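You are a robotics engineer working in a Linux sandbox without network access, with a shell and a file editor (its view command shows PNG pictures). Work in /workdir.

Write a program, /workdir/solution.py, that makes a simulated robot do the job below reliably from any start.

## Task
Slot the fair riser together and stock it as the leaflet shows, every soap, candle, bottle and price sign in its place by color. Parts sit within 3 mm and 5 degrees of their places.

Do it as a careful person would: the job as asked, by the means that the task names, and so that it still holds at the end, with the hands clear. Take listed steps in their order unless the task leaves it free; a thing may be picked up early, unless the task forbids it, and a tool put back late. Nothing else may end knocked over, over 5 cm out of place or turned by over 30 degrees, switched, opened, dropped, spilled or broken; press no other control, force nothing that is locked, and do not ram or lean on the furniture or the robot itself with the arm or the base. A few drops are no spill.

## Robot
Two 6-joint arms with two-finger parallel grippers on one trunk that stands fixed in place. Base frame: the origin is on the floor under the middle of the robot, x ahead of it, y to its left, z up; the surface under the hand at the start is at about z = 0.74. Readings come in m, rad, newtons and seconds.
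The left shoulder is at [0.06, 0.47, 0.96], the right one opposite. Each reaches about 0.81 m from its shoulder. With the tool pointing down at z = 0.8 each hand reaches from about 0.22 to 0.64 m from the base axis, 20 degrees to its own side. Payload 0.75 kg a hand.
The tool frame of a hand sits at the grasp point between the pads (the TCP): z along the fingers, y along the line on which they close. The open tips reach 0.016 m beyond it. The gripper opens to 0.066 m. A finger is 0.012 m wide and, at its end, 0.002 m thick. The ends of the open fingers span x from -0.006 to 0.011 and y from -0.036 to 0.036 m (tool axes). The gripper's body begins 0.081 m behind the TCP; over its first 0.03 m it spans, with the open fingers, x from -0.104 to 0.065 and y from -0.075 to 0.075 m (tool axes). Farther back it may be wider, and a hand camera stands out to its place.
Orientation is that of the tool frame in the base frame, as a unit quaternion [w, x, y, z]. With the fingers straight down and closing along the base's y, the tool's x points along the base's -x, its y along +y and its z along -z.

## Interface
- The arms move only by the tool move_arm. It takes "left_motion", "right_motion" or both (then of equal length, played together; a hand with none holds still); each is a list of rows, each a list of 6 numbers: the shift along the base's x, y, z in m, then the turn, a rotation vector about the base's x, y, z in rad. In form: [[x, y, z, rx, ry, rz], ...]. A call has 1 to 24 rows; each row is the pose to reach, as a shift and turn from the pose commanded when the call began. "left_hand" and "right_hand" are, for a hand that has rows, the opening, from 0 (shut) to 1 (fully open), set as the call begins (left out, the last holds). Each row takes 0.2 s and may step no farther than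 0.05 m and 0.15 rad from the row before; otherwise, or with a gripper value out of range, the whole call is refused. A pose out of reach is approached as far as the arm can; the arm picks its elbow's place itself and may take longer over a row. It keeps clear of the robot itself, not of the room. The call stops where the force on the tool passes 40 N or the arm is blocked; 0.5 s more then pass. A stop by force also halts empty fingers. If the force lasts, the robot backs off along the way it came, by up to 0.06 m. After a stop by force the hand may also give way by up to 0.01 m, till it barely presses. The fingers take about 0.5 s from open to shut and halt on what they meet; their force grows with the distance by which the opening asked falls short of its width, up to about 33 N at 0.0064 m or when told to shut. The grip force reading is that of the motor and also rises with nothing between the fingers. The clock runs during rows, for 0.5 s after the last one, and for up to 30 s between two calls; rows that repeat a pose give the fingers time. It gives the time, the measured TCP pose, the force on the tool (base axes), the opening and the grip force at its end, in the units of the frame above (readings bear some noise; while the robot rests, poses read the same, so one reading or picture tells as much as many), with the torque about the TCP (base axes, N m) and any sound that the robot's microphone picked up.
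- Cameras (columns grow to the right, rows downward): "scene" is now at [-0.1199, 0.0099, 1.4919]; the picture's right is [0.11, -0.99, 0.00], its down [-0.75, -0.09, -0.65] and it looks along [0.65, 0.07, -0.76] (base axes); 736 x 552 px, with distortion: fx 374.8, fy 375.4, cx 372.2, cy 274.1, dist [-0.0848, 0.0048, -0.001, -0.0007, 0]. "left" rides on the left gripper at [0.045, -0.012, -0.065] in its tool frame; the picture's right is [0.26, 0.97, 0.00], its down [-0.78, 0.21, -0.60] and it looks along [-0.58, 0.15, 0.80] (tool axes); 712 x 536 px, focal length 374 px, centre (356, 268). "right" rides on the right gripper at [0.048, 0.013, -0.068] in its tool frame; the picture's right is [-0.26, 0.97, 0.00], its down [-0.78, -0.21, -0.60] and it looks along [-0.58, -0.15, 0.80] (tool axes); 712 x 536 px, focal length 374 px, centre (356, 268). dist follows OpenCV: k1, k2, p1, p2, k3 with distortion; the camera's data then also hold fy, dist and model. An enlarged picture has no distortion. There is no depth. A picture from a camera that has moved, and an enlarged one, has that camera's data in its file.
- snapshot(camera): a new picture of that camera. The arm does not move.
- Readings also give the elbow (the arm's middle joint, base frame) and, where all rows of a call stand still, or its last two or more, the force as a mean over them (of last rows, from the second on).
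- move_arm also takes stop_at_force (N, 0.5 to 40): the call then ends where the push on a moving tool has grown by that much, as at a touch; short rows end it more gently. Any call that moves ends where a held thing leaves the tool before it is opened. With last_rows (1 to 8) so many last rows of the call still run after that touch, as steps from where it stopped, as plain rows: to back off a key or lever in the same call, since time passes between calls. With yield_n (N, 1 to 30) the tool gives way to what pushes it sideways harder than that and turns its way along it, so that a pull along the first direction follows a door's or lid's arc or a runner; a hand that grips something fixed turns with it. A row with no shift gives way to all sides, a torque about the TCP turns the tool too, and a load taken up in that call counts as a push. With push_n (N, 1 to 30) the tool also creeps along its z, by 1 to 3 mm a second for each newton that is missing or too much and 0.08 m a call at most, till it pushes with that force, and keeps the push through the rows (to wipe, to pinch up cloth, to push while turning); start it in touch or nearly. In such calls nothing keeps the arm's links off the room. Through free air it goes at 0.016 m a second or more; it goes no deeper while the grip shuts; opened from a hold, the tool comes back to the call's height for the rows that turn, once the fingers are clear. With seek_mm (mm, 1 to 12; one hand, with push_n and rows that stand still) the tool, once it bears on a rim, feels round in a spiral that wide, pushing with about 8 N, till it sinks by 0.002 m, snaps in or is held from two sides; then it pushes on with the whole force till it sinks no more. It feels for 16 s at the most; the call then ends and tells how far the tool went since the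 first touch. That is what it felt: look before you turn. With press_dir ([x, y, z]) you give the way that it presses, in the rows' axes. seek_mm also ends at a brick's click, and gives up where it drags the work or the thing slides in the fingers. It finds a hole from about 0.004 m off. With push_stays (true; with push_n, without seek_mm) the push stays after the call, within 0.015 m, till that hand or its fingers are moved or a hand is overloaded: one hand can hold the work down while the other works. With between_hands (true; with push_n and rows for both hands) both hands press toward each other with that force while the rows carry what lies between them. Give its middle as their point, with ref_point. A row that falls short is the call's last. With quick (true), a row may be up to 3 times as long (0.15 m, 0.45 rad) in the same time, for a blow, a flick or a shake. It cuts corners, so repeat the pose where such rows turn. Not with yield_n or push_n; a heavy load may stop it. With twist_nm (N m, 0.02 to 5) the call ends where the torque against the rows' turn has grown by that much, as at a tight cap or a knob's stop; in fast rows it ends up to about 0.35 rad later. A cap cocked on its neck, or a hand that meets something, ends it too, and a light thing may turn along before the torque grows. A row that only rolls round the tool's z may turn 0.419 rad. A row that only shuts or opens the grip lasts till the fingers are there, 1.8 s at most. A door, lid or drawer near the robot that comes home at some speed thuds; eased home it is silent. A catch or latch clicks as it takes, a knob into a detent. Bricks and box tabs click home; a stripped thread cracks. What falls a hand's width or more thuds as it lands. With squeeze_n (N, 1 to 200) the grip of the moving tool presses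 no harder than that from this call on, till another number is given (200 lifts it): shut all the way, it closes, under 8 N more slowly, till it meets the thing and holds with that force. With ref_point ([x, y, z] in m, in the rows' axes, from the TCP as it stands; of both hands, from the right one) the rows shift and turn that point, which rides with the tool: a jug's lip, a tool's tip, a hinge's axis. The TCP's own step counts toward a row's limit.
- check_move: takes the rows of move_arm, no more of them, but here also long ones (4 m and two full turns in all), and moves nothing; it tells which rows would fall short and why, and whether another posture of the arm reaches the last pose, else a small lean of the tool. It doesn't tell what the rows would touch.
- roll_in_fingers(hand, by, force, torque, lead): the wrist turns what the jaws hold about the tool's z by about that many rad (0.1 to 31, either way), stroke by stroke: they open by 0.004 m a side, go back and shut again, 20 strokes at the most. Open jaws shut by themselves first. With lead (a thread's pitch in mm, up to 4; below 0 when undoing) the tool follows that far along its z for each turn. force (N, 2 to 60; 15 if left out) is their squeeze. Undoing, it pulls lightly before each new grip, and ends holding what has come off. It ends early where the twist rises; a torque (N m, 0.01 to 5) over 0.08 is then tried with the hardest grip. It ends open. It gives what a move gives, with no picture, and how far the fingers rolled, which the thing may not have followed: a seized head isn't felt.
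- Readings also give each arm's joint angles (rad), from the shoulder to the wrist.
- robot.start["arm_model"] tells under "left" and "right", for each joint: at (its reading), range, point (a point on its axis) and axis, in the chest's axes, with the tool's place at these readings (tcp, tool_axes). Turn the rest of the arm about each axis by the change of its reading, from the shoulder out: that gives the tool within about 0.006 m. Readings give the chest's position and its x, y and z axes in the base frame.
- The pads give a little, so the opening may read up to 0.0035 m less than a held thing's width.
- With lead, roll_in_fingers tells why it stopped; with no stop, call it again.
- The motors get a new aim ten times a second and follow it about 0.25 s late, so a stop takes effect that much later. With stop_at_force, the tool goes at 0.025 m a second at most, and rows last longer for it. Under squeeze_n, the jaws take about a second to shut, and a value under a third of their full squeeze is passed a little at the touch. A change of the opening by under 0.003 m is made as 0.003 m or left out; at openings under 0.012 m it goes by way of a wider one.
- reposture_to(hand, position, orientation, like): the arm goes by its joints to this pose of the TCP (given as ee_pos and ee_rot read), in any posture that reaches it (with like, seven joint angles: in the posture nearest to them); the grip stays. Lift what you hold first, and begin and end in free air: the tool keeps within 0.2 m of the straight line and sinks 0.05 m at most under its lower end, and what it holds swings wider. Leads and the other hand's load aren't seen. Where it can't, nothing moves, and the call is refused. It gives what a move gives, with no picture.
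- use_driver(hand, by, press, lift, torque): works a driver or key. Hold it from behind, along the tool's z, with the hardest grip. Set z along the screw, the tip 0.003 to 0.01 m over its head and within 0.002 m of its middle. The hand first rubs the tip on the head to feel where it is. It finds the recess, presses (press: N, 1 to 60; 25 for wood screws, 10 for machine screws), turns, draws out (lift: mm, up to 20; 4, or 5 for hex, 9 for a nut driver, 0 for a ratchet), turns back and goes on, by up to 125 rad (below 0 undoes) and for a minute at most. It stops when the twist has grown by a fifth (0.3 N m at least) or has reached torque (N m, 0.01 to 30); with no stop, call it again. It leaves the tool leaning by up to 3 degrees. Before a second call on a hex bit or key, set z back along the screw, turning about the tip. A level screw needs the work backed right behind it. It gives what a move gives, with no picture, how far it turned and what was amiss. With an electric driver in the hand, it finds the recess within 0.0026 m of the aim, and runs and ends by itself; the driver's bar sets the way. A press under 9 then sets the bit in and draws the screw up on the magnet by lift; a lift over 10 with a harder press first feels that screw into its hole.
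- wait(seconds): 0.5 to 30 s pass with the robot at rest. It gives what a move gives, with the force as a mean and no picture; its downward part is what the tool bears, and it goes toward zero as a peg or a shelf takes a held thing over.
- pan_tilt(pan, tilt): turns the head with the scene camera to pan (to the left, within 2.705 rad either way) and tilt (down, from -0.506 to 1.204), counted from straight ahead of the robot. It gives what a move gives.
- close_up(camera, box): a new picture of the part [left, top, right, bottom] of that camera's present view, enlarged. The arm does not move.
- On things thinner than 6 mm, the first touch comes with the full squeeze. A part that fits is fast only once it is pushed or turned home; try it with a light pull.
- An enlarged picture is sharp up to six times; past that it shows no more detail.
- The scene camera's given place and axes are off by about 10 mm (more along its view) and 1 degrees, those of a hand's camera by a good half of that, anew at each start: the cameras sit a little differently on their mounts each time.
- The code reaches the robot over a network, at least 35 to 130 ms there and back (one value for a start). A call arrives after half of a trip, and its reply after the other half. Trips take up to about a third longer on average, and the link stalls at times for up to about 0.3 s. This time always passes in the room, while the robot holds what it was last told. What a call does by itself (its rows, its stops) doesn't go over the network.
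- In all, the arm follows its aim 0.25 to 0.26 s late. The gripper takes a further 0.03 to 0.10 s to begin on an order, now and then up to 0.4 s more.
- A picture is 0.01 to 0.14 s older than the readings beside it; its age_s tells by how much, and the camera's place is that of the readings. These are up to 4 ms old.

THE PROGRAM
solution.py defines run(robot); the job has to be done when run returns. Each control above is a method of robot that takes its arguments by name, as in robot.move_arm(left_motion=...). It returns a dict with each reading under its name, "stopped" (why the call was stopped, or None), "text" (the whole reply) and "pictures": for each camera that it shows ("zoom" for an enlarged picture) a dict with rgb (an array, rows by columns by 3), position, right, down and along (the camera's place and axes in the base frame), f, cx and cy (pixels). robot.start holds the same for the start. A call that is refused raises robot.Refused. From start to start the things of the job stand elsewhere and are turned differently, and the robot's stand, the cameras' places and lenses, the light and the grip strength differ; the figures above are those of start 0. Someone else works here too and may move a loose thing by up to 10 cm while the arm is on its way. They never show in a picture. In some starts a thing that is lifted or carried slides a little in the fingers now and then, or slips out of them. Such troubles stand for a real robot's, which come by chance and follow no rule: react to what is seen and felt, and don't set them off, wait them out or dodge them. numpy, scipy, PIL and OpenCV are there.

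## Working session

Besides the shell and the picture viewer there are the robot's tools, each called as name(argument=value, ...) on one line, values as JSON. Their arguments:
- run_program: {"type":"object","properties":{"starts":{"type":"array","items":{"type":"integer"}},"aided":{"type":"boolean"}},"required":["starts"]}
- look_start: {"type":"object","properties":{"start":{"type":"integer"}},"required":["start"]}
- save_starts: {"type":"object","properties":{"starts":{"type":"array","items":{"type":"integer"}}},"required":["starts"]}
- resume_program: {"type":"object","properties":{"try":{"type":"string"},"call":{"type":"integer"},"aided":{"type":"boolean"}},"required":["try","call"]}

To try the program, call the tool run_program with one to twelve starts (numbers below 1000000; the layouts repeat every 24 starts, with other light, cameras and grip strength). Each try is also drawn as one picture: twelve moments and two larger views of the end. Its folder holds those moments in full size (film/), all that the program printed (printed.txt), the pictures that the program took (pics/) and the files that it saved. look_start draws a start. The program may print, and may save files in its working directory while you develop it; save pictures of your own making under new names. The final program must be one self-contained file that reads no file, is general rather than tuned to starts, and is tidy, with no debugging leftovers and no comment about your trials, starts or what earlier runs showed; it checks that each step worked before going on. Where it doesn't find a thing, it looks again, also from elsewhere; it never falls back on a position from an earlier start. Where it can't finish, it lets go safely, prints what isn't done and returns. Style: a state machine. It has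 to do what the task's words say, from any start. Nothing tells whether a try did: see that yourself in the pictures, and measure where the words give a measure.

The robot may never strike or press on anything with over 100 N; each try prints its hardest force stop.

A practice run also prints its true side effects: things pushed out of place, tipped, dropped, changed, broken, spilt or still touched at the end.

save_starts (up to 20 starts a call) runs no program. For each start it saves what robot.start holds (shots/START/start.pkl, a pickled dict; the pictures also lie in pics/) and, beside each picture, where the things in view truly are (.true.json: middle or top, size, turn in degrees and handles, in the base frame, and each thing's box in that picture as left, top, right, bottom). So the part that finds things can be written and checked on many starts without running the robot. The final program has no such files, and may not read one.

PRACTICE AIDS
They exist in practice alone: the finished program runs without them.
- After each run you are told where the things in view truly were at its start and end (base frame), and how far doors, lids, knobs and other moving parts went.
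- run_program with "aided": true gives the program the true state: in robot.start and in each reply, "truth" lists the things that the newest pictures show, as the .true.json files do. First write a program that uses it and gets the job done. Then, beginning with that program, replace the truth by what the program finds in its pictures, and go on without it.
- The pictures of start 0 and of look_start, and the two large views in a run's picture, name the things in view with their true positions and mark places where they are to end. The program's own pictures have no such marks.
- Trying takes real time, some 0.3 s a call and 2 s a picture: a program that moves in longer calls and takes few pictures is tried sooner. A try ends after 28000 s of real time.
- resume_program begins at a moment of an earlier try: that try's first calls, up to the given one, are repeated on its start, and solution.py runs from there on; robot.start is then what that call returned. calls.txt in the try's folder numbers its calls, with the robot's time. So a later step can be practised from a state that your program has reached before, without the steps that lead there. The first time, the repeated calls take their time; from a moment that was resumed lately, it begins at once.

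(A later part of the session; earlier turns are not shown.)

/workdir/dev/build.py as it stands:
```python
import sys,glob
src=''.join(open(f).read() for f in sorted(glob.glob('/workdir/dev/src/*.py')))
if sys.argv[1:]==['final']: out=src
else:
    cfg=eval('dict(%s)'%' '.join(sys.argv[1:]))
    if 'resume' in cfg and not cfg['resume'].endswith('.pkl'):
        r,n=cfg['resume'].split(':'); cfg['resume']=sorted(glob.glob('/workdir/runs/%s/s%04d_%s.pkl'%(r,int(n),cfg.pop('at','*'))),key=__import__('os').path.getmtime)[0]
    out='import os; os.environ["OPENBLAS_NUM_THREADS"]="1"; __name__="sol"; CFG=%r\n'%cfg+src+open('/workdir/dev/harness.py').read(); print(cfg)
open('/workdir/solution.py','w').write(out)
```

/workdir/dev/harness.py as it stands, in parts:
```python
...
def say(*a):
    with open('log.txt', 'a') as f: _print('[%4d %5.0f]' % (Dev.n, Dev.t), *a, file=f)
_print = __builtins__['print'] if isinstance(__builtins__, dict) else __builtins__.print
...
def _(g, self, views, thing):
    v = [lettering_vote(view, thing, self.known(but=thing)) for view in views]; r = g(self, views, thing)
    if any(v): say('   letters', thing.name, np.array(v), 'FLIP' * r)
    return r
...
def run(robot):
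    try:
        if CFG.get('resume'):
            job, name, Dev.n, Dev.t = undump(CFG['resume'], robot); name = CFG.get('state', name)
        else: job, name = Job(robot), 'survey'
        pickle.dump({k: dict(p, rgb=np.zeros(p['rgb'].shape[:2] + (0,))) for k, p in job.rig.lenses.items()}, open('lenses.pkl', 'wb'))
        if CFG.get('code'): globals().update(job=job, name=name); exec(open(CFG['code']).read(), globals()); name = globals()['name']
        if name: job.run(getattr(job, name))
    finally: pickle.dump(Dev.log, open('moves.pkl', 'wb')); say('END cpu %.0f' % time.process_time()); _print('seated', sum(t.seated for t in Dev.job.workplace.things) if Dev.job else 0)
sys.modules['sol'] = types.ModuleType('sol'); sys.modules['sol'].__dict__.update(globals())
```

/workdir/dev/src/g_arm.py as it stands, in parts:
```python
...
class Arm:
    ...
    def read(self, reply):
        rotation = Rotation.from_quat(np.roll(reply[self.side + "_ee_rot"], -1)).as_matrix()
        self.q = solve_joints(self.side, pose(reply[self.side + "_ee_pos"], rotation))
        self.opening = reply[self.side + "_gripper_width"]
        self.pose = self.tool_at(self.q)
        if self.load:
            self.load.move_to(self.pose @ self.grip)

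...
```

```bash
cd /workdir/dev; cat src/c_shapes.py src/e_vision.py
```

```text
# ---------------------------------------------------------------- shapes

SHARP, OUTLINE, INNER = range(3)


def corners(x0, x1, y0, y1, z0, z1):
    return np.array(list(itertools.product((x0, x1), (y0, y1), (z0, z1))), float)


class Solid:
    """A convex body, given by its corners in millimetres."""

    def __init__(self, points):
        self.corners = np.asarray(points, float) * MM
        self.hull = ConvexHull(self.corners)
        self.planes = np.unique(self.hull.equations.round(7), axis=0)
        self.low, self.high = self.corners.min(0), self.corners.max(0)

    def distance(self, points):
        return (self.planes[:, :3] @ points.T + self.planes[:, 3:]).max(0)

    def crossed(self, eye, rays):
        """Which of the segments from `eye` to `eye + rays` pass through the body."""
        speed = self.planes[:, :3] @ rays.T
        when = -(self.planes[:, :3] @ eye + self.planes[:, 3])[:, None] / np.where(speed == 0, 1e-12, speed)
        return np.where(speed < 0, when, 0).max(0) < np.where(speed >= 0, when, 1).min(0)

    def grid(self, spacing):
        """Points all over the faces, about `spacing` apart."""
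        points = []
        for triangle in self.corners[self.hull.simplices]:
            n = int(2 * np.ptp(triangle, axis=0).max() / spacing) + 1
            i, j = np.triu_indices(n + 1)
            points.append(np.c_[i, j - i, n - j] / n @ triangle)
        points = np.vstack(points)
        points = points[np.argsort(-np.linalg.norm(points - self.corners.mean(0), axis=1), kind="stable")]
        size = self.high - self.low
        return points[np.unique(np.rint((points - self.low) / size * np.ceil(size / spacing)), axis=0, return_index=True)[1]]

    def sprinkle(self, count):
        """Random points on the faces, with their normals."""
        random, triangles = np.random.default_rng(count), self.corners[self.hull.simplices]
        areas = np.linalg.norm(np.cross(*(triangles[:, 1:] - triangles[:, :1]).swapaxes(0, 1)), axis=1)
        chosen = random.choice(len(areas), count, p=areas / areas.sum())
        return np.einsum("ni,nij->nj", random.dirichlet((1, 1, 1), count), triangles[chosen]), self.hull.equations[chosen, :3]


class Shape:
    """What is known of a kind of thing: its edges, paint, solids and grips. Built in millimetres."""

    EDGE_STEP = 1.2

    def __init__(self):
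        self.solids = []
        self.edges = np.zeros((0, 5, 3))
        self.edge_kind = np.zeros(0, int)
        self.edge_trust = np.zeros(0)
        self.skin = {}
        self.symmetries = np.eye(4)[None]
        self.pinches = []
        self.feet = np.zeros((1, 3))
        self.lettering = None
        self.stands_alone = self.bears_things = False

    def add_edge(self, points, tangents, n1, n2, kind, trust=1.0, lift=0):
        """Edge samples: place, tangent, the two faces' normals and a probe just off the body."""
        probe = points + 1.2 * (n1 + n2) + lift * UP
        rows = np.stack(np.broadcast_arrays(points * MM, tangents, n1, n2, probe * MM), 1)
        self.edges = np.concatenate([self.edges, rows])
        self.edge_kind = np.r_[self.edge_kind, [kind] * len(rows)]
        self.edge_trust = np.r_[self.edge_trust, [trust] * len(rows)]

    def line(self, a, b, n1, n2, chamfer=0):
        a, b = np.array(a, float), np.array(b, float)
        length = np.linalg.norm(b - a)
        count = max(1, int((length - 2 * chamfer - 1) / self.EDGE_STEP))
        along = (b - a) / length
        points = (a + b) / 2 + np.outer((np.arange(count) - (count - 1) / 2) * self.EDGE_STEP, along)
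        trust = min(1, np.sqrt(30 / length))
        if not chamfer:
            return self.add_edge(points, along, n1, n2, SHARP, trust)
        bevel = unit(n1 + n2)
        self.add_edge(points - chamfer * n2, along, n1, bevel, OUTLINE, trust)
        self.add_edge(points - chamfer * n1, along, bevel, n2, OUTLINE, trust)
        self.add_edge(points - chamfer / 2 * (n1 + n2), along, n1, n2, INNER, trust / 4)

    def ring(self, x, y, z, radius, slopes, kind=SHARP, lift=0):
        """A level circle; slopes are the faces' normals, in degrees above the outward direction."""
        angle = np.linspace(0, 2 * np.pi, int(2 * np.pi * radius / self.EDGE_STEP), endpoint=False)
        out = np.c_[np.cos(angle), np.sin(angle), 0 * angle]
        n1, n2 = (out * np.cos(s * DEG) + UP * np.sin(s * DEG) for s in slopes)
        self.add_edge([x, y, z] + radius * out, np.cross(UP, out), n1, n2, kind, lift=lift)

    def rim(self, x0, x1, y0, y1, z, hollow=True):
        """The rim of an oblong hole, or the outline of a flat patch."""
        ends = np.array([(x0, y0, z), (x1, y0, z), (x1, y1, z), (x0, y1, z)], float)
        for a, b in zip(ends, np.roll(ends, -1, 0)):
            self.line(a, b, UP, np.cross(UP, unit(b - a)) if hollow else UP)

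    def solid(self, *bounds):
        self.solids.append(Solid(corners(*bounds)))

    def block(self, *bounds, chamfer=0):
        self.solid(*bounds)
        ends, axes = np.reshape(bounds, (3, 2)), np.eye(3)
        for i, j, k in ((0, 1, 2), (1, 2, 0), (2, 0, 1)):
            for s, t in itertools.product((0, 1), repeat=2):
                base = axes[j] * ends[j, s] + axes[k] * ends[k, t]
                self.line(base + axes[i] * ends[i, 0], base + axes[i] * ends[i, 1],
                          axes[j] * (2 * s - 1), axes[k] * (2 * t - 1), chamfer)

    def plate(self, thickness, top, bottom, chamfer=0.6):
        """An upright plate in the xz plane; top and bottom are steps: x, z, x, z, ..., x."""
        def steps(profile):
            return [np.array([profile[i + 2 * k], 0, profile[i + 1]], float)
                    for i in range(0, len(profile) - 1, 2) for k in (0, 1)]
        outline = steps(top) + steps(bottom)[::-1]
        half = LEFT * thickness / 2
        for a, b, c in zip(outline, outline[1:] + outline[:1], outline[2:] + outline[:2]):
            out, out_next = np.cross(unit(b - a), LEFT), np.cross(unit(c - b), LEFT)
            for sign in (-1, 1):
                self.line(a + sign * half, b + sign * half, sign * LEFT, out, chamfer)
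            if out_next @ (b - a) > 0:
                self.line(b - half, b + half, out, out_next, chamfer)
        breaks = sorted(set(top[::2] + bottom[::2]))
        for x0, x1 in zip(breaks, breaks[1:]):
            z0, z1 = (p[1::2][np.searchsorted(p[::2], (x0 + x1) / 2) - 1] for p in (bottom, top))
            self.solid(x0, x1, -thickness / 2, thickness / 2, z0, z1)

    def lathe(self, profile):
        """A round body from (radius, z, whether a line shows there), listed from the foot up."""
        slopes = [np.arctan2(r0 - r1, z1 - z0) for (r0, z0, _), (r1, z1, _) in zip(profile, profile[1:])]
        for i, ((r0, z0, _), (r1, z1, lined)) in enumerate(zip(profile, profile[1:])):
            if i + 1 < len(slopes):
                self.ring(0, 0, z1, r1, np.array(slopes[i:i + 2]) / DEG, SHARP if lined else OUTLINE)
            if z1 - z0 > 2:
                share = np.linspace(0, 1, int((z1 - z0) / self.EDGE_STEP) + 2)[1:-1, None]
                for angle in np.arange(0, 360, 7.5) * DEG:
                    a, b = (about(2, angle) @ [r, 0, z] for r, z in ((r0, z0), (r1, z1)))
                    n1, n2 = (about(2, angle + d * DEG) @ [np.cos(slopes[i]), 0, np.sin(slopes[i])]
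                              for d in (-3.75, 3.75))
                    self.add_edge(a + share * (b - a), unit(b - a), n1, n2, OUTLINE)
        self.symmetries = np.array([place(yaw=yaw) for yaw in range(0, 360, 15)])

    def drum(self, *levels):
        """A round solid from (radius, z) pairs."""
        angles = (np.arange(12) + 0.5) * np.pi / 6
        self.solids.append(Solid([(r * np.cos(a), r * np.sin(a), z) for a in angles for r, z in levels]))

    def patch(self, paint, bounds, normal):
        """Paints a small flat area."""
        low, high = np.reshape(bounds, (3, 2)).T
        points = (low + np.random.default_rng(0).random((12, 3)) * (high - low)) * MM
        self.add_skin(paint, points, np.tile(normal, (12, 1)))

    def coat(self, paint, where=lambda x, y, z: x == x):
        """Paints the solids, or the part of them that `where` picks."""
        for solid in self.solids:
            points, normals = solid.sprinkle(int(300 * solid.hull.area / sum(s.hull.area for s in self.solids)))
            points = points + 0.15 * (solid.corners.mean(0) - points) * (1 - abs(normals))
            picked = where(*(points / MM).T)
            self.add_skin(paint, points[picked], normals[picked])

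    def add_skin(self, paint, points, normals):
        self.skin[paint] = np.concatenate([self.skin.get(paint, np.zeros((0, 2, 3))),
                                           np.stack([points, normals], 1)])

    def set_feet(self, x0, x1):
        """The two ends of what has to be in line with the seat."""
        self.feet = np.outer((x0, x1), AHEAD) * MM

    def pinch(self, places, axis, width, cost=0.0):
        """Places where the fingertips can close on the thing along an axis."""
        self.pinches += [(np.array(p) * MM, axis, width * MM, cost) for p in places]

    @cached_property
    def corners(self):
        return np.vstack([solid.corners for solid in self.solids])

    @cached_property
    def box(self):
        return corners(*np.c_[self.corners.min(0), self.corners.max(0)].ravel())

    @cached_property
    def centre(self):
        return np.average([s.corners.mean(0) for s in self.solids], 0, [s.hull.volume for s in self.solids])

    @cached_property
    def radius(self):
        return np.linalg.norm(self.corners - self.centre, axis=1).max()

    @cached_property
    def probes(self):
        """Points on the surface, for checking its distance from other things."""
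        return np.vstack([solid.grid(20 * MM) for solid in self.solids])


class Body:
    """A shape at a pose; `doubt` is the covariance of that pose about the shape's centre."""

    def __init__(self, name, shape, body_pose=None):
        self.name, self.shape, self.pose = name, shape, body_pose
        self.doubt = doubt(1, 0.5)

    @property
    def centre(self):
        return apply(self.pose, self.shape.centre)

    @property
    def box(self):
        return apply(self.pose, self.shape.box)

    def move_to(self, new_pose):
        both = np.kron(np.eye(2), new_pose[:3, :3] @ self.pose[:3, :3].T)
        self.pose, self.doubt = new_pose, both @ self.doubt @ both.T


def doubt(shift, tilt):
    """A pose covariance from spreads in millimetres and degrees, one for all axes or one each."""
    return np.diag(np.r_[np.ones(3) * shift * MM, np.ones(3) * tilt * DEG] ** 2 + 1e-12)


def clearance(points, margins, bodies, enough=0.02):
    """For each row of points, its least distance from the bodies beyond the points' margins."""
    flat = np.ascontiguousarray(points.reshape(-1, 3).T)
    margins = np.broadcast_to(margins, points.shape[:-1]).ravel()
    gaps, reach = np.full(len(margins), enough), margins + enough
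    lows, highs = flat - reach, flat + reach
    lowest, highest = lows.min(1, initial=9), highs.max(1, initial=-9)
    for body in bodies:
        box = body.box
        if (box.max(0) < lowest).any() or (box.min(0) > highest).any():
            continue
        near = np.nonzero(((lows < box.max(0)[:, None]) & (highs > box.min(0)[:, None])).all(0))[0]
        local = apply(inverse(body.pose), flat[:, near].T).T
        low, high = local - reach[near], local + reach[near]
        for solid in body.shape.solids if len(near) else ():
            close = ((low < solid.high[:, None]) & (high > solid.low[:, None])).all(0)
            if close.any():
                index = near[close]
                gaps[index] = np.minimum(gaps[index], solid.distance(local[:, close].T) - margins[index])
    return gaps.reshape(points.shape[:-1]).min(-1)


# ---------------------------------------------------------------- fitting shapes to pictures

class View:
    """One picture with the pose of its camera; `screens` are the parts of the robot as they stood."""

    def __init__(self, picture, eye_pose, screens=(), arm=None):
        self.rgb = picture["rgb"]
        self.focal = float(picture["f"])
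        self.centre = np.array([picture["cx"], picture["cy"]]) - 0.5
        self.size = np.array(self.rgb.shape[1::-1])
        self.pose, self.screens, self.arm = eye_pose, list(screens), arm

    @cached_property
    def smooth(self):
        return cv2.GaussianBlur(self.rgb.astype(np.float32), (0, 0), 0.7)

    @cached_property
    def usable(self):
        """The pixels that lie well inside the picture; a stitched one has black gaps."""
        filled = cv2.dilate(self.rgb.max(2), np.ones((5, 5)))
        return cv2.erode(filled, np.ones((15, 15)), borderValue=0) > 0

    @property
    def eye(self):
        return self.pose[:3, 3]

    def project(self, points):
        seen = apply(inverse(self.pose), points)
        return seen[..., :2] / np.maximum(seen[..., 2:], 1e-4) * self.focal + self.centre, seen[..., 2]

    def rays(self, pixels):
        flat = (np.atleast_2d(pixels) - self.centre) / self.focal
        return np.c_[flat, np.ones(len(flat))] @ self.pose[:3, :3].T

    def inside(self, pixels, depth):
        columns, rows = np.clip(pixels, 0, self.size - 1).astype(int).T
        return (depth > 0.02) & self.usable[rows, columns]

    def shows(self, points, bodies):
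        return self.inside(*self.project(points)) & ~hidden(self.eye, points, bodies + self.screens)


def sample(image, pixels):
    """The image's values at an array of pixel rows."""
    return cv2.remap(image, pixels.astype(np.float32), None, cv2.INTER_LINEAR)


def hidden(eye, points, bodies):
    """Which points the bodies hide from the eye."""
    result = np.zeros(len(points), bool)
    if not len(points):
        return result
    rays = points - eye
    lengths = np.linalg.norm(rays, axis=1)
    for body in bodies:
        to_centre = body.centre - eye
        nearest = np.clip(rays @ to_centre / lengths, 0, lengths)
        passing = to_centre @ to_centre - 2 * nearest * (rays @ to_centre) / lengths + nearest ** 2
        index = np.nonzero((passing < body.shape.radius ** 2) & ~result)[0]
        if len(index):
            start, local = apply(inverse(body.pose), eye), rays[index] @ body.pose[:3, :3]
            for solid in body.shape.solids:
                result[index] |= solid.crossed(start, local)
    return result


def facing(shape, eyes, index=slice(None)):
    """Which edge samples would show from eyes in the shape's frame, if nothing hid them."""
    edges, kind = shape.edges[index], shape.edge_kind[index]
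    a, b = (eyes @ edges[:, i].T > (edges[:, i] * edges[:, 0]).sum(1) for i in (2, 3))
    return np.where(kind == OUTLINE, a ^ b, np.where(kind == SHARP, a | b, a & b))


def visible_edges(view, thing, bodies, gap):
    """Edge samples that show in the view, about `gap` pixels apart."""
    index = np.nonzero(facing(thing.shape, apply(inverse(thing.pose), view.eye)))[0]
    edges = thing.shape.edges[index]
    pixels, depth = view.project(apply(thing.pose, edges[:, 0]))
    onward = view.project(apply(thing.pose, edges[:, 0] + edges[:, 1] * Shape.EDGE_STEP * MM))[0]
    step = np.minimum(np.linalg.norm(onward - pixels, axis=1), gap) * view.inside(pixels, depth)
    index = index[np.diff(np.floor(np.cumsum(step) / gap), prepend=0) > 0]
    probes = apply(thing.pose, thing.shape.edges[index, 4])
    return index[~hidden(view.eye, probes, bodies + view.screens)]


def edge_peaks(view, pixels, tangents, normals, reach, count=5):
    """The strongest steps of colour across each edge sample: their offsets and weights."""
    steps = np.arange(-reach - 2, reach + 3, dtype=np.float32)
    across = pixels[:, None] + steps[:, None] * normals[:, None]
    profile = sum(sample(view.smooth, np.clip(across + along * tangents[:, None], 0, view.size - 1))
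                  for along in (-2, 0, 2)) / 3
    slope = np.linalg.norm(profile[:, 2:] - profile[:, :-2], axis=2) / 2
    before, at, after = slope[:, :-2], slope[:, 1:-1], slope[:, 2:]
    offset = steps[2:-2] + np.clip((before - after) / np.minimum(2 * (before - 2 * at + after), -1e-6), -.5, .5)
    weight = np.where((at >= before) & (at > after), at * at / (at * at + 25), 0)
    best = np.argsort(-weight, axis=1)[:, :count]
    return np.take_along_axis(offset, best, 1), np.take_along_axis(weight, best, 1)


class Unknown:
    """A rigid motion to be found, shared by views and things, with its expected covariance."""

    def __init__(self, members, pivot, covariance):
        self.members = list(members)
        self.pivot = np.array(pivot, float)
        self.prior = self.covariance = covariance
        self.root = np.linalg.cholesky(covariance)
        self.state = np.zeros(6)

    def move(self, step):
        change = self.root @ step
        motion = twist(change, self.pivot)
        self.pivot, self.state = self.pivot + change[:3], self.state + step
        for member in self.members:
            member.pose = motion @ member.pose

    def effect(self, points, directions):
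        """How far the points move along the directions for each unit of the state."""
        return np.c_[directions, np.cross(points - self.pivot, directions)] @ self.root


class Fit:
    """Moves the unknowns till the things' edges lie on the edges in the views."""

    def __init__(self, views, things, bodies, unknowns, seed=0):
        self.views, self.things, self.bodies, self.unknowns = views, things, bodies, unknowns
        self.random = np.random.default_rng(seed)
        self.seen = {}
        rows = self.measure(2, 8)[0]
        for i, unknown in enumerate(unknowns):
            spread = np.linalg.norm(rows[:, 6 * i:6 * i + 6], axis=1)
            reach = min(2.5 * np.percentile(spread[spread > 0], 75), 90) if spread.any() else 0
            while reach > 7:
                self.search(i, int(reach))
                self.seen = {}
                reach /= 2.5
        for reach, widths in ((8, (3, 2.5, 2, 1.5)), (5, (1.5, 1.2, 1, 1)), (4, (1, .8, .8))):
            self.descend(reach, widths)
            self.seen = {} if reach == 8 else self.seen
        for i, unknown in enumerate(unknowns):
            unknown.covariance = unknown.root @ self.covariance[6 * i:6 * i + 6, 6 * i:6 * i + 6] @ unknown.root.T

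    def measure(self, reach, gap, only=None):
        """For every edge sample: its motion in pixels per unknown, and the edges found near it."""
        rows, offsets, weights = [np.zeros((0, 6 * len(self.unknowns)))], [np.zeros((0, 5))], [np.zeros((0, 5))]
        trust, slack, self.groups = [np.zeros(0)], [np.zeros(0)], []
        for view, thing in itertools.product(self.views, self.things):
            if only and (thing in only.members) == (view in only.members):
                continue
            if (view, thing, gap) not in self.seen:
                self.seen[view, thing, gap] = visible_edges(view, thing, self.bodies, gap)
            index = self.seen[view, thing, gap]
            if not len(index):
                continue
            edges = thing.shape.edges[index]
            points = apply(thing.pose, edges[:, 0])
            pixels, depth = view.project(points)
            tangents = view.project(apply(thing.pose, edges[:, 0] + 1e-4 * edges[:, 1]))[0] - pixels
            tangents /= np.linalg.norm(tangents, axis=1)[:, None] + 1e-12
            normals = np.c_[-tangents[:, 1], tangents[:, 0]]
            gain = np.c_[normals * view.focal, -(normals * (pixels - view.centre)).sum(1)]
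            gain = gain / depth[:, None] @ view.pose[:3, :3].T
            offset, weight = edge_peaks(view, pixels, tangents, normals, reach)
            signs = [(thing in u.members) - (view in u.members) for u in self.unknowns]
            rows.append(np.hstack([sign * u.effect(points, gain) if sign else np.zeros((len(index), 6))
                                   for sign, u in zip(signs, self.unknowns)]))
            offsets.append(offset)
            weights.append(weight)
            trust.append(thing.shape.edge_trust[index])
            slack.append(0.2 * MM * view.focal / depth)
            self.groups.append((view, thing, len(index)))
        self.trust, self.slack = np.concatenate(trust), np.concatenate(slack)
        return np.vstack(rows), np.vstack(offsets), np.vstack(weights)

    def search(self, i, reach, tries=1200):
        """A random search over one unknown's linearised motion, narrowing round by round."""
        unknown = self.unknowns[i]
        rows, offsets, weights = self.measure(reach, 8, unknown)
        if not len(rows):
            return
        some = self.random.permutation(len(rows))[:300]
        rows, offsets = rows[some, 6 * i:6 * i + 6], offsets[some]
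        weights = weights[some] * self.trust[some, None] / self.trust[some].mean()
        steps, mean, spread = np.arange(-reach, reach + 1), np.zeros(6), np.eye(6)
        for width in np.geomspace(max(reach / 5, 1.5), max(reach / 20, 1.2), 6):
            gain = (weights[..., None] * np.exp(-0.5 * ((steps - offsets[..., None]) / width) ** 2)).max(1)
            gain -= gain.mean(1, keepdims=True)
            gain[:, [0, -1]] = 0
            root = np.linalg.cholesky(spread + 1e-9 * np.eye(6))
            trials = np.vstack([mean, mean + self.random.standard_normal((tries, 6)) @ root.T])
            column = np.clip(np.rint(trials @ rows.T).astype(int) + reach, 0, 2 * reach)
            score = gain[np.arange(len(rows)), column].mean(1) - 0.002 * ((trials + unknown.state) ** 2).sum(1)
            best = trials[np.argsort(-score)[:tries // 40]]
            mean, spread = best[:8].mean(0), 1.5 * np.cov(best.T)
        unknown.move(mean)

    def descend(self, reach, widths):
        """Reweighted least squares on the nearest strong edge of each sample."""
        rows, offsets, weights = self.measure(reach, 5)
        state = np.concatenate([u.state for u in self.unknowns])
        step, every = np.zeros(len(state)), np.arange(len(rows))
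        for width in widths:
            errors = offsets - (rows @ step)[:, None]
            matches = weights * np.exp(-0.5 * errors ** 2 / (width ** 2 + self.slack[:, None] ** 2))
            best = matches.argmax(1)
            self.match = matches[every, best]
            weighted = rows.T * (self.match * self.trust / (2 + 4 * self.slack ** 2))
            self.covariance = np.linalg.inv(weighted @ rows + np.eye(len(step)))
            step = step + self.covariance @ (weighted @ errors[every, best] - step - state)
        for unknown, part in zip(self.unknowns, step.reshape(-1, 6)):
            unknown.move(part)

    def score(self, thing=None, view=None):
        """The share of the visible edges that were found, and how many samples that rests on."""
        chosen = np.concatenate([np.zeros(0)] + [np.full(n, thing in (None, t) and view in (None, v))
                                                 for v, t, n in self.groups]) * self.trust
        return (chosen * self.match).sum() / max(chosen.sum(), 8), chosen.sum()

    def spread(self, a, b, point):
        """How far thing a may yet be off from thing b at a point, along x, y and z."""
        rows = np.hstack([((a in u.members) - (b in u.members)) * u.effect(np.tile(point, (3, 1)), np.eye(3))
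                          for u in self.unknowns])
        return np.sqrt(np.diag(rows @ self.covariance @ rows.T))
```

```bash
cd /workdir/dev; sed -i "s/'FLIP' \* r)/'FLIP' * int(r))/" harness.py; python - <<'E'
import re
s=open('harness.py').read()
s=s.replace("""        if name: job.run(getattr(job, name))
""","""        if name: job.run(getattr(job, name))
    except Exception:
        import traceback; t = traceback.format_exc(); say(t); _print('CRASH', '|'.join(l.strip() for l in t.split('\\n')[-6:] if '^^' not in l))
""")
open('harness.py','w').write(s)
E
python build.py "moves=1, fits=1, most=8"; cat src/f_finder.py
```

```text
{'moves': 1, 'fits': 1, 'most': 8}


# ---------------------------------------------------------------- finding things

# Each paint in light and in shade, as log(red/green), log(blue/green) and log(brightness),
# counted from the colour of the tray.
PAINTS = {
    "blue": ((-0.47, 0.78, -0.15), (-0.28, 0.62, -0.95), (-0.2, 0.49, -0.65)), "pink": ((0.12, 0.45, 0.35), (0.24, 0.33, -0.55)),
    "green": ((-0.36, 0.03, 0.15), (-0.54, -0.14, -0.4), (-0.26, -0.06, -0.6)),
    "purple": ((0, 0.67, 0.25), (0.09, 0.8, -0.3), (0.05, 0.5, -0.55)),
    "red": ((0.8, 0.33, -0.45), (0.8, -0.2, -1.35)), "coral": ((0.55, 0.25, -0.1), (0.47, 0.02, -0.85)),
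    "teal": ((-0.78, 0.38, -0.1), (-0.26, 0.08, -0.75)), "yellow": ((-0.04, -0.52, 0.1), (0.08, -0.75, -0.7)),
    "orange": ((0.33, -0.28, -0.05), (0.48, -0.45, -0.65), (0.26, -0.29, -0.5)),
    "white": ((-0.17, 0.34, 0.5), (-0.08, 0.15, -0.3)),
    "tin": ((-0.2, 0.37, 0.35), (-0.12, 0.3, -0.3)), "sage": ((-0.3, 0.22, 0.15), (-0.28, 0.16, -0.3), (-0.15, 0.05, -1.15)),
    "slate": ((-0.28, 0.36, -0.8), (-0.08, 0.2, -1.6)), "cherry": ((0.17, -0.14, 0), (0.21, -0.18, -0.4)),
    "walnut": ((0.04, 0.2, -0.8), (0.18, -0.1, -1.15)), "mat": ((-0.6, 0.16, -0.35), (-0.55, 0.1, -0.6)),
}
SHADES = np.stack(np.meshgrid(np.arange(-1.2, 1.2, 0.04), np.arange(-1.2, 1.2, 0.04),
                              np.arange(-2.4, 1.2, 0.15), indexing="ij"), -1)
RESTS = np.array([np.eye(3), about(0, np.pi / 2), about(0, -np.pi / 2),
                  about(1, np.pi / 2), about(1, -np.pi / 2), about(0, np.pi)])
SEATED_DOUBT = doubt(1.5, 1.5)


@cache
def paint_table(paint):
    """How much each shade is like the paint."""
    tones = [np.add(a, np.subtract(b, a) * share) for a, b in itertools.combinations(PAINTS[paint], 2)
             for share in np.linspace(0, 1, 6)]
    distance = np.min([(((SHADES - tone) / (0.09, 0.12, 0.3)) ** 2).sum(-1) for tone in tones], 0)
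    return np.exp(-0.5 * distance).astype(np.float32).ravel()


class Ground:
    """The height of the surface on which a thing would rest, all over the table."""

    CELL = 2 * MM

    def __init__(self, bench, things):
        self.map = np.full((700, 900), -1, np.float32)
        tops = [apply(bench.pose, solid.corners) for solid in bench.shape.solids[:2]]
        tops += [thing.box for thing in things if thing.shape.bears_things]
        for top in sorted(tops, key=lambda points: points[:, 2].max()):
            outline = cv2.convexHull(self.cells(top)[:, ::-1].astype(np.int32))
            cv2.fillConvexPoly(self.map, outline, float(np.sort(top[:, 2])[4:].mean()))

    def cells(self, points):
        return np.clip(np.rint((points[..., :2] + (0.1, 0.9)) / self.CELL).astype(int), 0, (699, 899))

    def height(self, points):
        cells = self.cells(points)
        return self.map[cells[..., 0], cells[..., 1]]

    def resting_doubt(self, thing):
        """A thing that lies over an edge may lean; one on even ground doesn't."""
        heights = self.height(thing.box)
        if np.ptp(heights) < 3 * MM:
            return doubt((4, 4, 1.2), (0.6, 0.6, 4))
        lean = min(12, 0.4 / thing.shape.radius + 2)
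        return doubt(5, (lean, lean, 4))


class Finder:
    """Searches one view for things, by their paint and their edges."""

    BLURS = (5, 2.5, 1.2)

    def __init__(self, view, bench, room, things):
        self.view, self.bench, self.room = view, bench, room
        self.random = np.random.default_rng(int(view.rgb[::16, ::16].sum()))
        tray = apply(bench.pose, self.random.uniform((-0.2, -0.43, 0.001), (0.13, 0.43, 0.001), (1500, 3)))
        tray = tray[view.shows(tray, things)]
        colours = (sample(view.smooth, view.project(tray)[0][None]) if len(tray) > 20 else view.smooth).reshape(-1, 3)
        bright = colours[np.argsort(colours[:, 1])[len(colours) * 55 // 100:len(colours) * 85 // 100]]
        tones = np.log(view.smooth * 1.08 / np.median(bright, 0).clip(20) + 0.02)
        features = (tones[..., 0] - tones[..., 1], tones[..., 2] - tones[..., 1], tones.mean(2))
        origin, step = SHADES[0, 0, 0], SHADES[1, 1, 1] - SHADES[0, 0, 0]
        self.shades = np.ravel_multi_index([np.rint((f - o) / s).astype(int) for f, o, s in zip(features, origin, step)],
                                           SHADES.shape[:3], mode="clip")
        dx, dy = (cv2.Sobel(view.smooth, cv2.CV_32F, *order, scale=1 / 8) for order in ((1, 0), (0, 1)))
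        grain = np.dstack([(dy * dy - dx * dx).sum(2), -2 * (dx * dy).sum(2)])
        grain /= (dx * dx + dy * dy).sum(2)[..., None] + 40
        self.grain = [cv2.GaussianBlur(grain, (0, 0), blur) * np.float32(np.sqrt(blur)) for blur in self.BLURS]

    def likeness(self, paint):
        return paint_table(paint)[self.shades]

    def covered(self, bodies):
        """Where the bodies fill the view."""
        mask = np.zeros(self.shades.shape, np.uint8)
        for body in bodies:
            for solid in body.shape.solids:
                pixels, depth = self.view.project(apply(body.pose, solid.corners))
                if depth.min() > 0.005:
                    cv2.fillConvexPoly(mask, cv2.convexHull(np.rint(pixels).astype(np.int32)), 1)
        return mask > 0

    def rate(self, shape, turns, places, level):
        """How well the shape would match at each of many poses."""
        view = self.view
        turns, places = view.pose[:3, :3].T @ turns, apply(inverse(view.pose), places)
        eyes = -np.einsum("nji,nj->ni", turns, places)
        turns, places = turns.astype(np.float32), places.astype(np.float32)[..., None]

        def pixels(seen):
            return (seen[:, :2] / seen[:, 2:].clip(0.01) * view.focal).transpose(0, 2, 1) + view.centre

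        painted = 0
        for paint, skin in self.skin.items():
            shown = eyes @ skin[:, 1].T > (skin[:, 0] * skin[:, 1]).sum(1)
            values = sample(self.maps[paint][level], pixels(turns @ skin[:, 0].T + places))
            painted += (values * shown).sum(1) / shown.sum(1).clip(2) / len(self.skin)
        edges = shape.edges[self.some_edges].astype(np.float32)
        seen, heading = turns @ edges[:, 0].T + places, turns @ edges[:, 1].T
        u, v = (heading[:, i] * seen[:, 2] - seen[:, i] * heading[:, 2] for i in (0, 1))
        grain = sample(self.grain[level], pixels(seen))
        lined = (grain[..., 0] * (u * u - v * v) + grain[..., 1] * 2 * u * v) / (u * u + v * v + 1e-9)
        shown = facing(shape, eyes, self.some_edges)
        return painted * (0.4 + (lined * shown).sum(1) / shown.sum(1).clip(8))

    def prepare(self, shape, covered):
        self.skin = {paint: self.random.permutation(skin)[:48 // len(shape.skin)].astype(np.float32)
                     for paint, skin in shape.skin.items()}
        plain = np.where(covered, 0.25, 1).astype(np.float32)
        self.maps = {paint: [cv2.GaussianBlur(self.likeness(paint) * plain, (0, 0), blur * 0.6) for blur in self.BLURS]
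                     for paint in shape.skin}
        bends = np.linalg.norm(np.cross(shape.edges[:, 2], shape.edges[:, 3]), axis=1)
        share = np.where(shape.edge_kind == OUTLINE, 0.3 * bends, 1) * np.sqrt(shape.edge_trust)
        self.some_edges = self.random.choice(len(share), 90, False, share / share.sum())

    def scatter(self, shape, ground, covered, count):
        """Poses that put a painted spot of the shape on a pixel of that colour."""
        pixels, spots = [], []
        for paint, skin in self.skin.items():
            weight = (self.maps[paint][-1] * ~covered)[::2, ::2].astype(float) ** 2
            weight = (weight / (0.03 + cv2.blur(weight, (41, 41))).clip(0.03)).ravel() + 1e-12
            chosen = self.random.choice(len(weight), count // len(self.skin), p=weight / weight.sum())
            pixels.append(2 * np.array(np.unravel_index(chosen, covered[::2, ::2].shape)[::-1]).T)
            spots.append(self.random.choice(skin[:, 0], len(chosen)))
        rays, count = self.view.rays(np.vstack(pixels)), sum(map(len, spots))
        rests = RESTS[self.random.choice(6, count, p=(0.6, 0.12, 0.12, 0.05, 0.05, 0.06))]
        turns = about(2, self.random.uniform(0, 2 * np.pi, count)) @ rests
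        arms = np.einsum("nij,nj->ni", turns, np.vstack(spots) - shape.centre)
        levels = np.where(self.random.random(count) < 0.75, TRAY_TOP - 0.004,
                          self.random.choice(np.unique(ground.map)[1:], count))
        rise = levels + arms[:, 2] - (turns[:, 2] @ (shape.box - shape.centre).T).min(1) - self.view.eye[2]
        return turns, self.view.eye + rays * (rise / np.minimum(rays[:, 2], -0.05))[:, None] - arms

    def breed(self, shape, ground, turns, centres):
        """Keeps the best poses and tries others near them, ever nearer; returns the best apart."""
        for level, step in ((0, 1), (0, 0.6), (1, 0.35), (1, 0.2), (2, 0.1), (2, 0)):
            centres[:, 2] = ground(centres) - (turns[:, 2] @ (shape.box - shape.centre).T).min(1)
            order = np.argsort(-self.rate(shape, turns, centres - turns @ shape.centre, level))[:600]
            leaders, chosen = [], []
            while len(order) and len(leaders) < 6:
                alike = ((np.linalg.norm(centres[order] - centres[order[0]], axis=1) < 0.025)
                         & (abs(turns[order, 2] @ turns[order[0], 2]) > 0.7))
                leaders.append(order[0])
                chosen += list(order[alike][:24 // (1 + len(leaders) // 2)])
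                order = order[~alike]
            if step:
                children = np.repeat(chosen, 14)
                noise = self.random.standard_normal((len(children), 3)) * step * (np.arange(len(children)) % 14 > 0)[:, None]
                turns = about(2, noise[:, 2] * 0.012 / shape.radius) @ turns[children]
                centres = centres[children] + noise * (7 * MM + 0.05 * shape.radius)
        return [pose(centres[i] - turns[i] @ shape.centre, turns[i]) for i in leaders]

    def paint_match(self, thing, bodies):
        """The mean likeness of the thing's skin where it shows, and the share of it that shows."""
        means, shares = [], []
        for paint, skin in thing.shape.skin.items():
            points, normals = apply(thing.pose, skin[:, 0]), skin[:, 1] @ thing.pose[:3, :3].T
            area = ((self.view.eye - points) * normals).sum(1).clip(0)
            shown = (area > 0) & self.view.shows(points + MM * normals, bodies)
            shares.append(area[shown].sum() / max(area.sum(), 1e-6))
            if shown.any():
                columns, rows = np.rint(self.view.project(points[shown])[0]).astype(int).T
                means.append(np.average(paint_table(paint)[self.shades[rows, columns]], 0, area[shown]))
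        return np.prod(means) ** (1 / len(means)) if means else 0, np.mean(shares)

    def painted(self, thing, bodies):
        likeness, share = self.paint_match(thing, bodies)
        return likeness * np.sqrt(share)

    def best_of(self, thing, guesses, others, solids=()):
        """The guess that fits best, as a mark and a body with its doubt; it should not be sunk in the solids."""
        ground, best = Ground(self.bench, others), (0, None)
        for guess in guesses:
            trial = Body(thing.name, thing.shape, guess)
            if self.painted(trial, others) < max(0.1, best[0]):
                continue
            unknown = Unknown([trial], trial.centre, SEATED_DOUBT if thing.seated else ground.resting_doubt(trial))
            edges, support = Fit([self.view], [trial], others + [trial, self.bench], [unknown]).score()
            trial.doubt = unknown.covariance
            sunk = clearance(apply(trial.pose, trial.shape.probes)[None], 0, solids)[0] < -3.5 * MM
            mark = edges * self.painted(trial, others) * min(1, support / 20) * (0.5 if sunk else 1)
            best = max(best, (mark, trial), key=lambda result: result[0])
        return best

    def search(self, thing, others):
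        """Looks for the thing all over the view."""
        ground = Ground(self.bench, others)
        upright = [other for other in others if not other.shape.bears_things]
        covered = self.covered(upright + self.view.screens + [self.room])
        self.prepare(thing.shape, covered)
        guesses = self.scatter(thing.shape, ground, covered, int(5000 + 50000 * thing.shape.radius))
        return self.best_of(thing, self.breed(thing.shape, ground.height, *guesses), others, others + [self.room])
```

run_program(starts=[0,3])

```text
start 0: the program ran to its end; ended at 881 s after 626 calls; force stops 0; side effects: none; picture: runs/019_start0/film.png
truly, at the start (base frame, m): riser base middle [0.5, 0.096, 0.756], turned -90.0 degrees; stepped side middle [0.468, -0.164, 0.861], turned 0.0 degrees; stepped side middle [0.468, -0.201, 0.861], turned 0.0 degrees; front rail middle [0.465, -0.094, 0.762], turned 0.0 degrees; header sign middle [0.465, -0.128, 0.777], turned 0.0 degrees; soap shelf middle [0.465, 0.394, 0.755], turned 0.0 degrees; pink guest soap middle [0.296, 0.039, 0.77], turned 25.0 degrees; green guest soap middle [0.325, 0.181, 0.77], turned -90.0 degrees; purple guest soap middle [0.311, 0.114, 0.77], turned 144.0 degrees; pink price sign middle [0.349, -0.259, 0.771], turned -90.0 degrees; candle shelf middle [0.431, 0.501, 0.755], turned -9.0 degrees; yellow travel candle middle [0.487, -0.317, 0.766], turned -90.0 degrees; red travel candle middle [0.534, -0.403, 0.757], turned 14.0 degrees; teal travel candle middle [0.402, -0.386, 0.757], turned 162.0 degrees; yellow price sign middle [0.313, -0.259, 0.771], turned -90.0 degrees; bottle shelf middle [0.465, 0.306, 0.755], turned 0.0 degrees
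truly, at the end (base frame, m): riser base middle [0.5, 0.096, 0.756], turned -90.0 degrees; stepped side middle [0.501, 0.232, 0.865], turned 0.0 degrees; stepped side middle [0.501, -0.04, 0.865], turned 0.0 degrees; front rail middle [0.39, 0.097, 0.776], turned 90.0 degrees; header sign middle [0.612, 0.095, 0.964], turned 90.0 degrees; soap shelf middle [0.438, 0.096, 0.801], turned -90.0 degrees; pink guest soap middle [0.296, 0.039, 0.77], turned 25.0 degrees; green guest soap middle [0.324, 0.188, 0.77], turned -92.0 degrees; purple guest soap middle [0.273, 0.091, 0.753], turned 142.0 degrees; pink price sign middle [0.349, -0.259, 0.771], turned -90.0 degrees; candle shelf middle [0.502, 0.096, 0.837], turned -90.0 degrees; yellow travel candle middle [0.503, 0.19, 0.855], turned 52.0 degrees; red travel candle middle [0.502, 0.128, 0.855], turned 120.0 degrees; teal travel candle middle [0.502, 0.065, 0.855], turned -70.0 degrees; yellow price sign middle [0.313, -0.259, 0.771], turned -90.0 degrees; bottle shelf middle [0.566, 0.095, 0.873], turned -90.0 degrees
387 grasp: the blue bottle has slipped from the fingers
400 plan: no way to pick up the blue bottle
407 approach: the white bottle is not where it was
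596 plan: no way to pick up the blue bottle
602 plan: no way to pick up the blue bottle
608 plan: no way to pick up the blue bottle
614 plan: no way to pick up the blue bottle
620 plan: no way to pick up the blue bottle
626 plan: no way to pick up the blue bottle
seated 13

start 3: the program ran to its end; ended at 211 s after 122 calls; force stops 0; side effects: riser side1 is still touched; picture: runs/019_start3/film.png
truly, at the start (base frame, m): riser base middle [0.499, 0.196, 0.756], turned -90.0 degrees; stepped side middle [0.468, -0.064, 0.861], turned 0.0 degrees; stepped side middle [0.468, -0.101, 0.861], turned 0.0 degrees; front rail middle [0.465, 0.006, 0.762], turned 0.0 degrees; header sign middle [0.465, -0.028, 0.777], turned 0.0 degrees; soap shelf middle [0.465, 0.494, 0.755], turned 0.0 degrees; pink guest soap middle [0.325, 0.111, 0.77], turned -90.0 degrees; green guest soap middle [0.311, 0.305, 0.77], turned 44.0 degrees; purple guest soap middle [0.305, 0.245, 0.77], turned 92.0 degrees; pink price sign middle [0.349, -0.159, 0.771], turned -90.0 degrees; candle shelf middle [0.465, 0.582, 0.755], turned 0.0 degrees; yellow travel candle middle [0.487, -0.217, 0.766], turned -90.0 degrees; red travel candle middle [0.549, -0.289, 0.757], turned -88.0 degrees; teal travel candle middle [0.408, -0.261, 0.762], turned 137.0 degrees; yellow price sign middle [0.313, -0.159, 0.771], turned -90.0 degrees; bottle shelf middle [0.465, 0.406, 0.755], turned 0.0 degrees
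truly, at the end (base frame, m): riser base middle [0.5, 0.196, 0.756], turned -90.0 degrees; stepped side middle [0.374, 0.203, 0.941], turned -132.0 degrees; stepped side middle [0.424, -0.099, 0.811], turned -163.0 degrees; front rail middle [0.465, 0.006, 0.762], turned 0.0 degrees; header sign middle [0.468, -0.028, 0.777], turned 0.0 degrees; soap shelf middle [0.465, 0.494, 0.755], turned 0.0 degrees; pink guest soap middle [0.325, 0.111, 0.77], turned -90.0 degrees; green guest soap middle [0.311, 0.305, 0.77], turned 44.0 degrees; purple guest soap middle [0.305, 0.245, 0.77], turned 92.0 degrees; candle shelf middle [0.465, 0.582, 0.755], turned 0.0 degrees; red travel candle middle [0.549, -0.289, 0.757], turned -88.0 degrees; teal travel candle middle [0.408, -0.261, 0.762], turned 137.0 degrees; yellow price sign middle [0.309, -0.159, 0.771], turned -90.0 degrees; bottle shelf middle [0.465, 0.406, 0.755], turned 0.0 degrees; blue salt bottle middle [0.602, -0.178, 0.78], turned -130.0 degrees; orange salt bottle middle [0.526, -0.156, 0.78], turned -90.0 degrees
37 approach: the left side is not where it was
42 approach: the left side is not where it was
48 approach: the left side is not where it was
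94 insert: the right side is not seen in the hand
98 bring: the right side is not seen in the hand
102 bring: the right side is not seen in the hand
103 put_away: no room to put the right side down
111 align: the right side is not seen in the hand
122 approach: the right side is not where it was
seated 1
```

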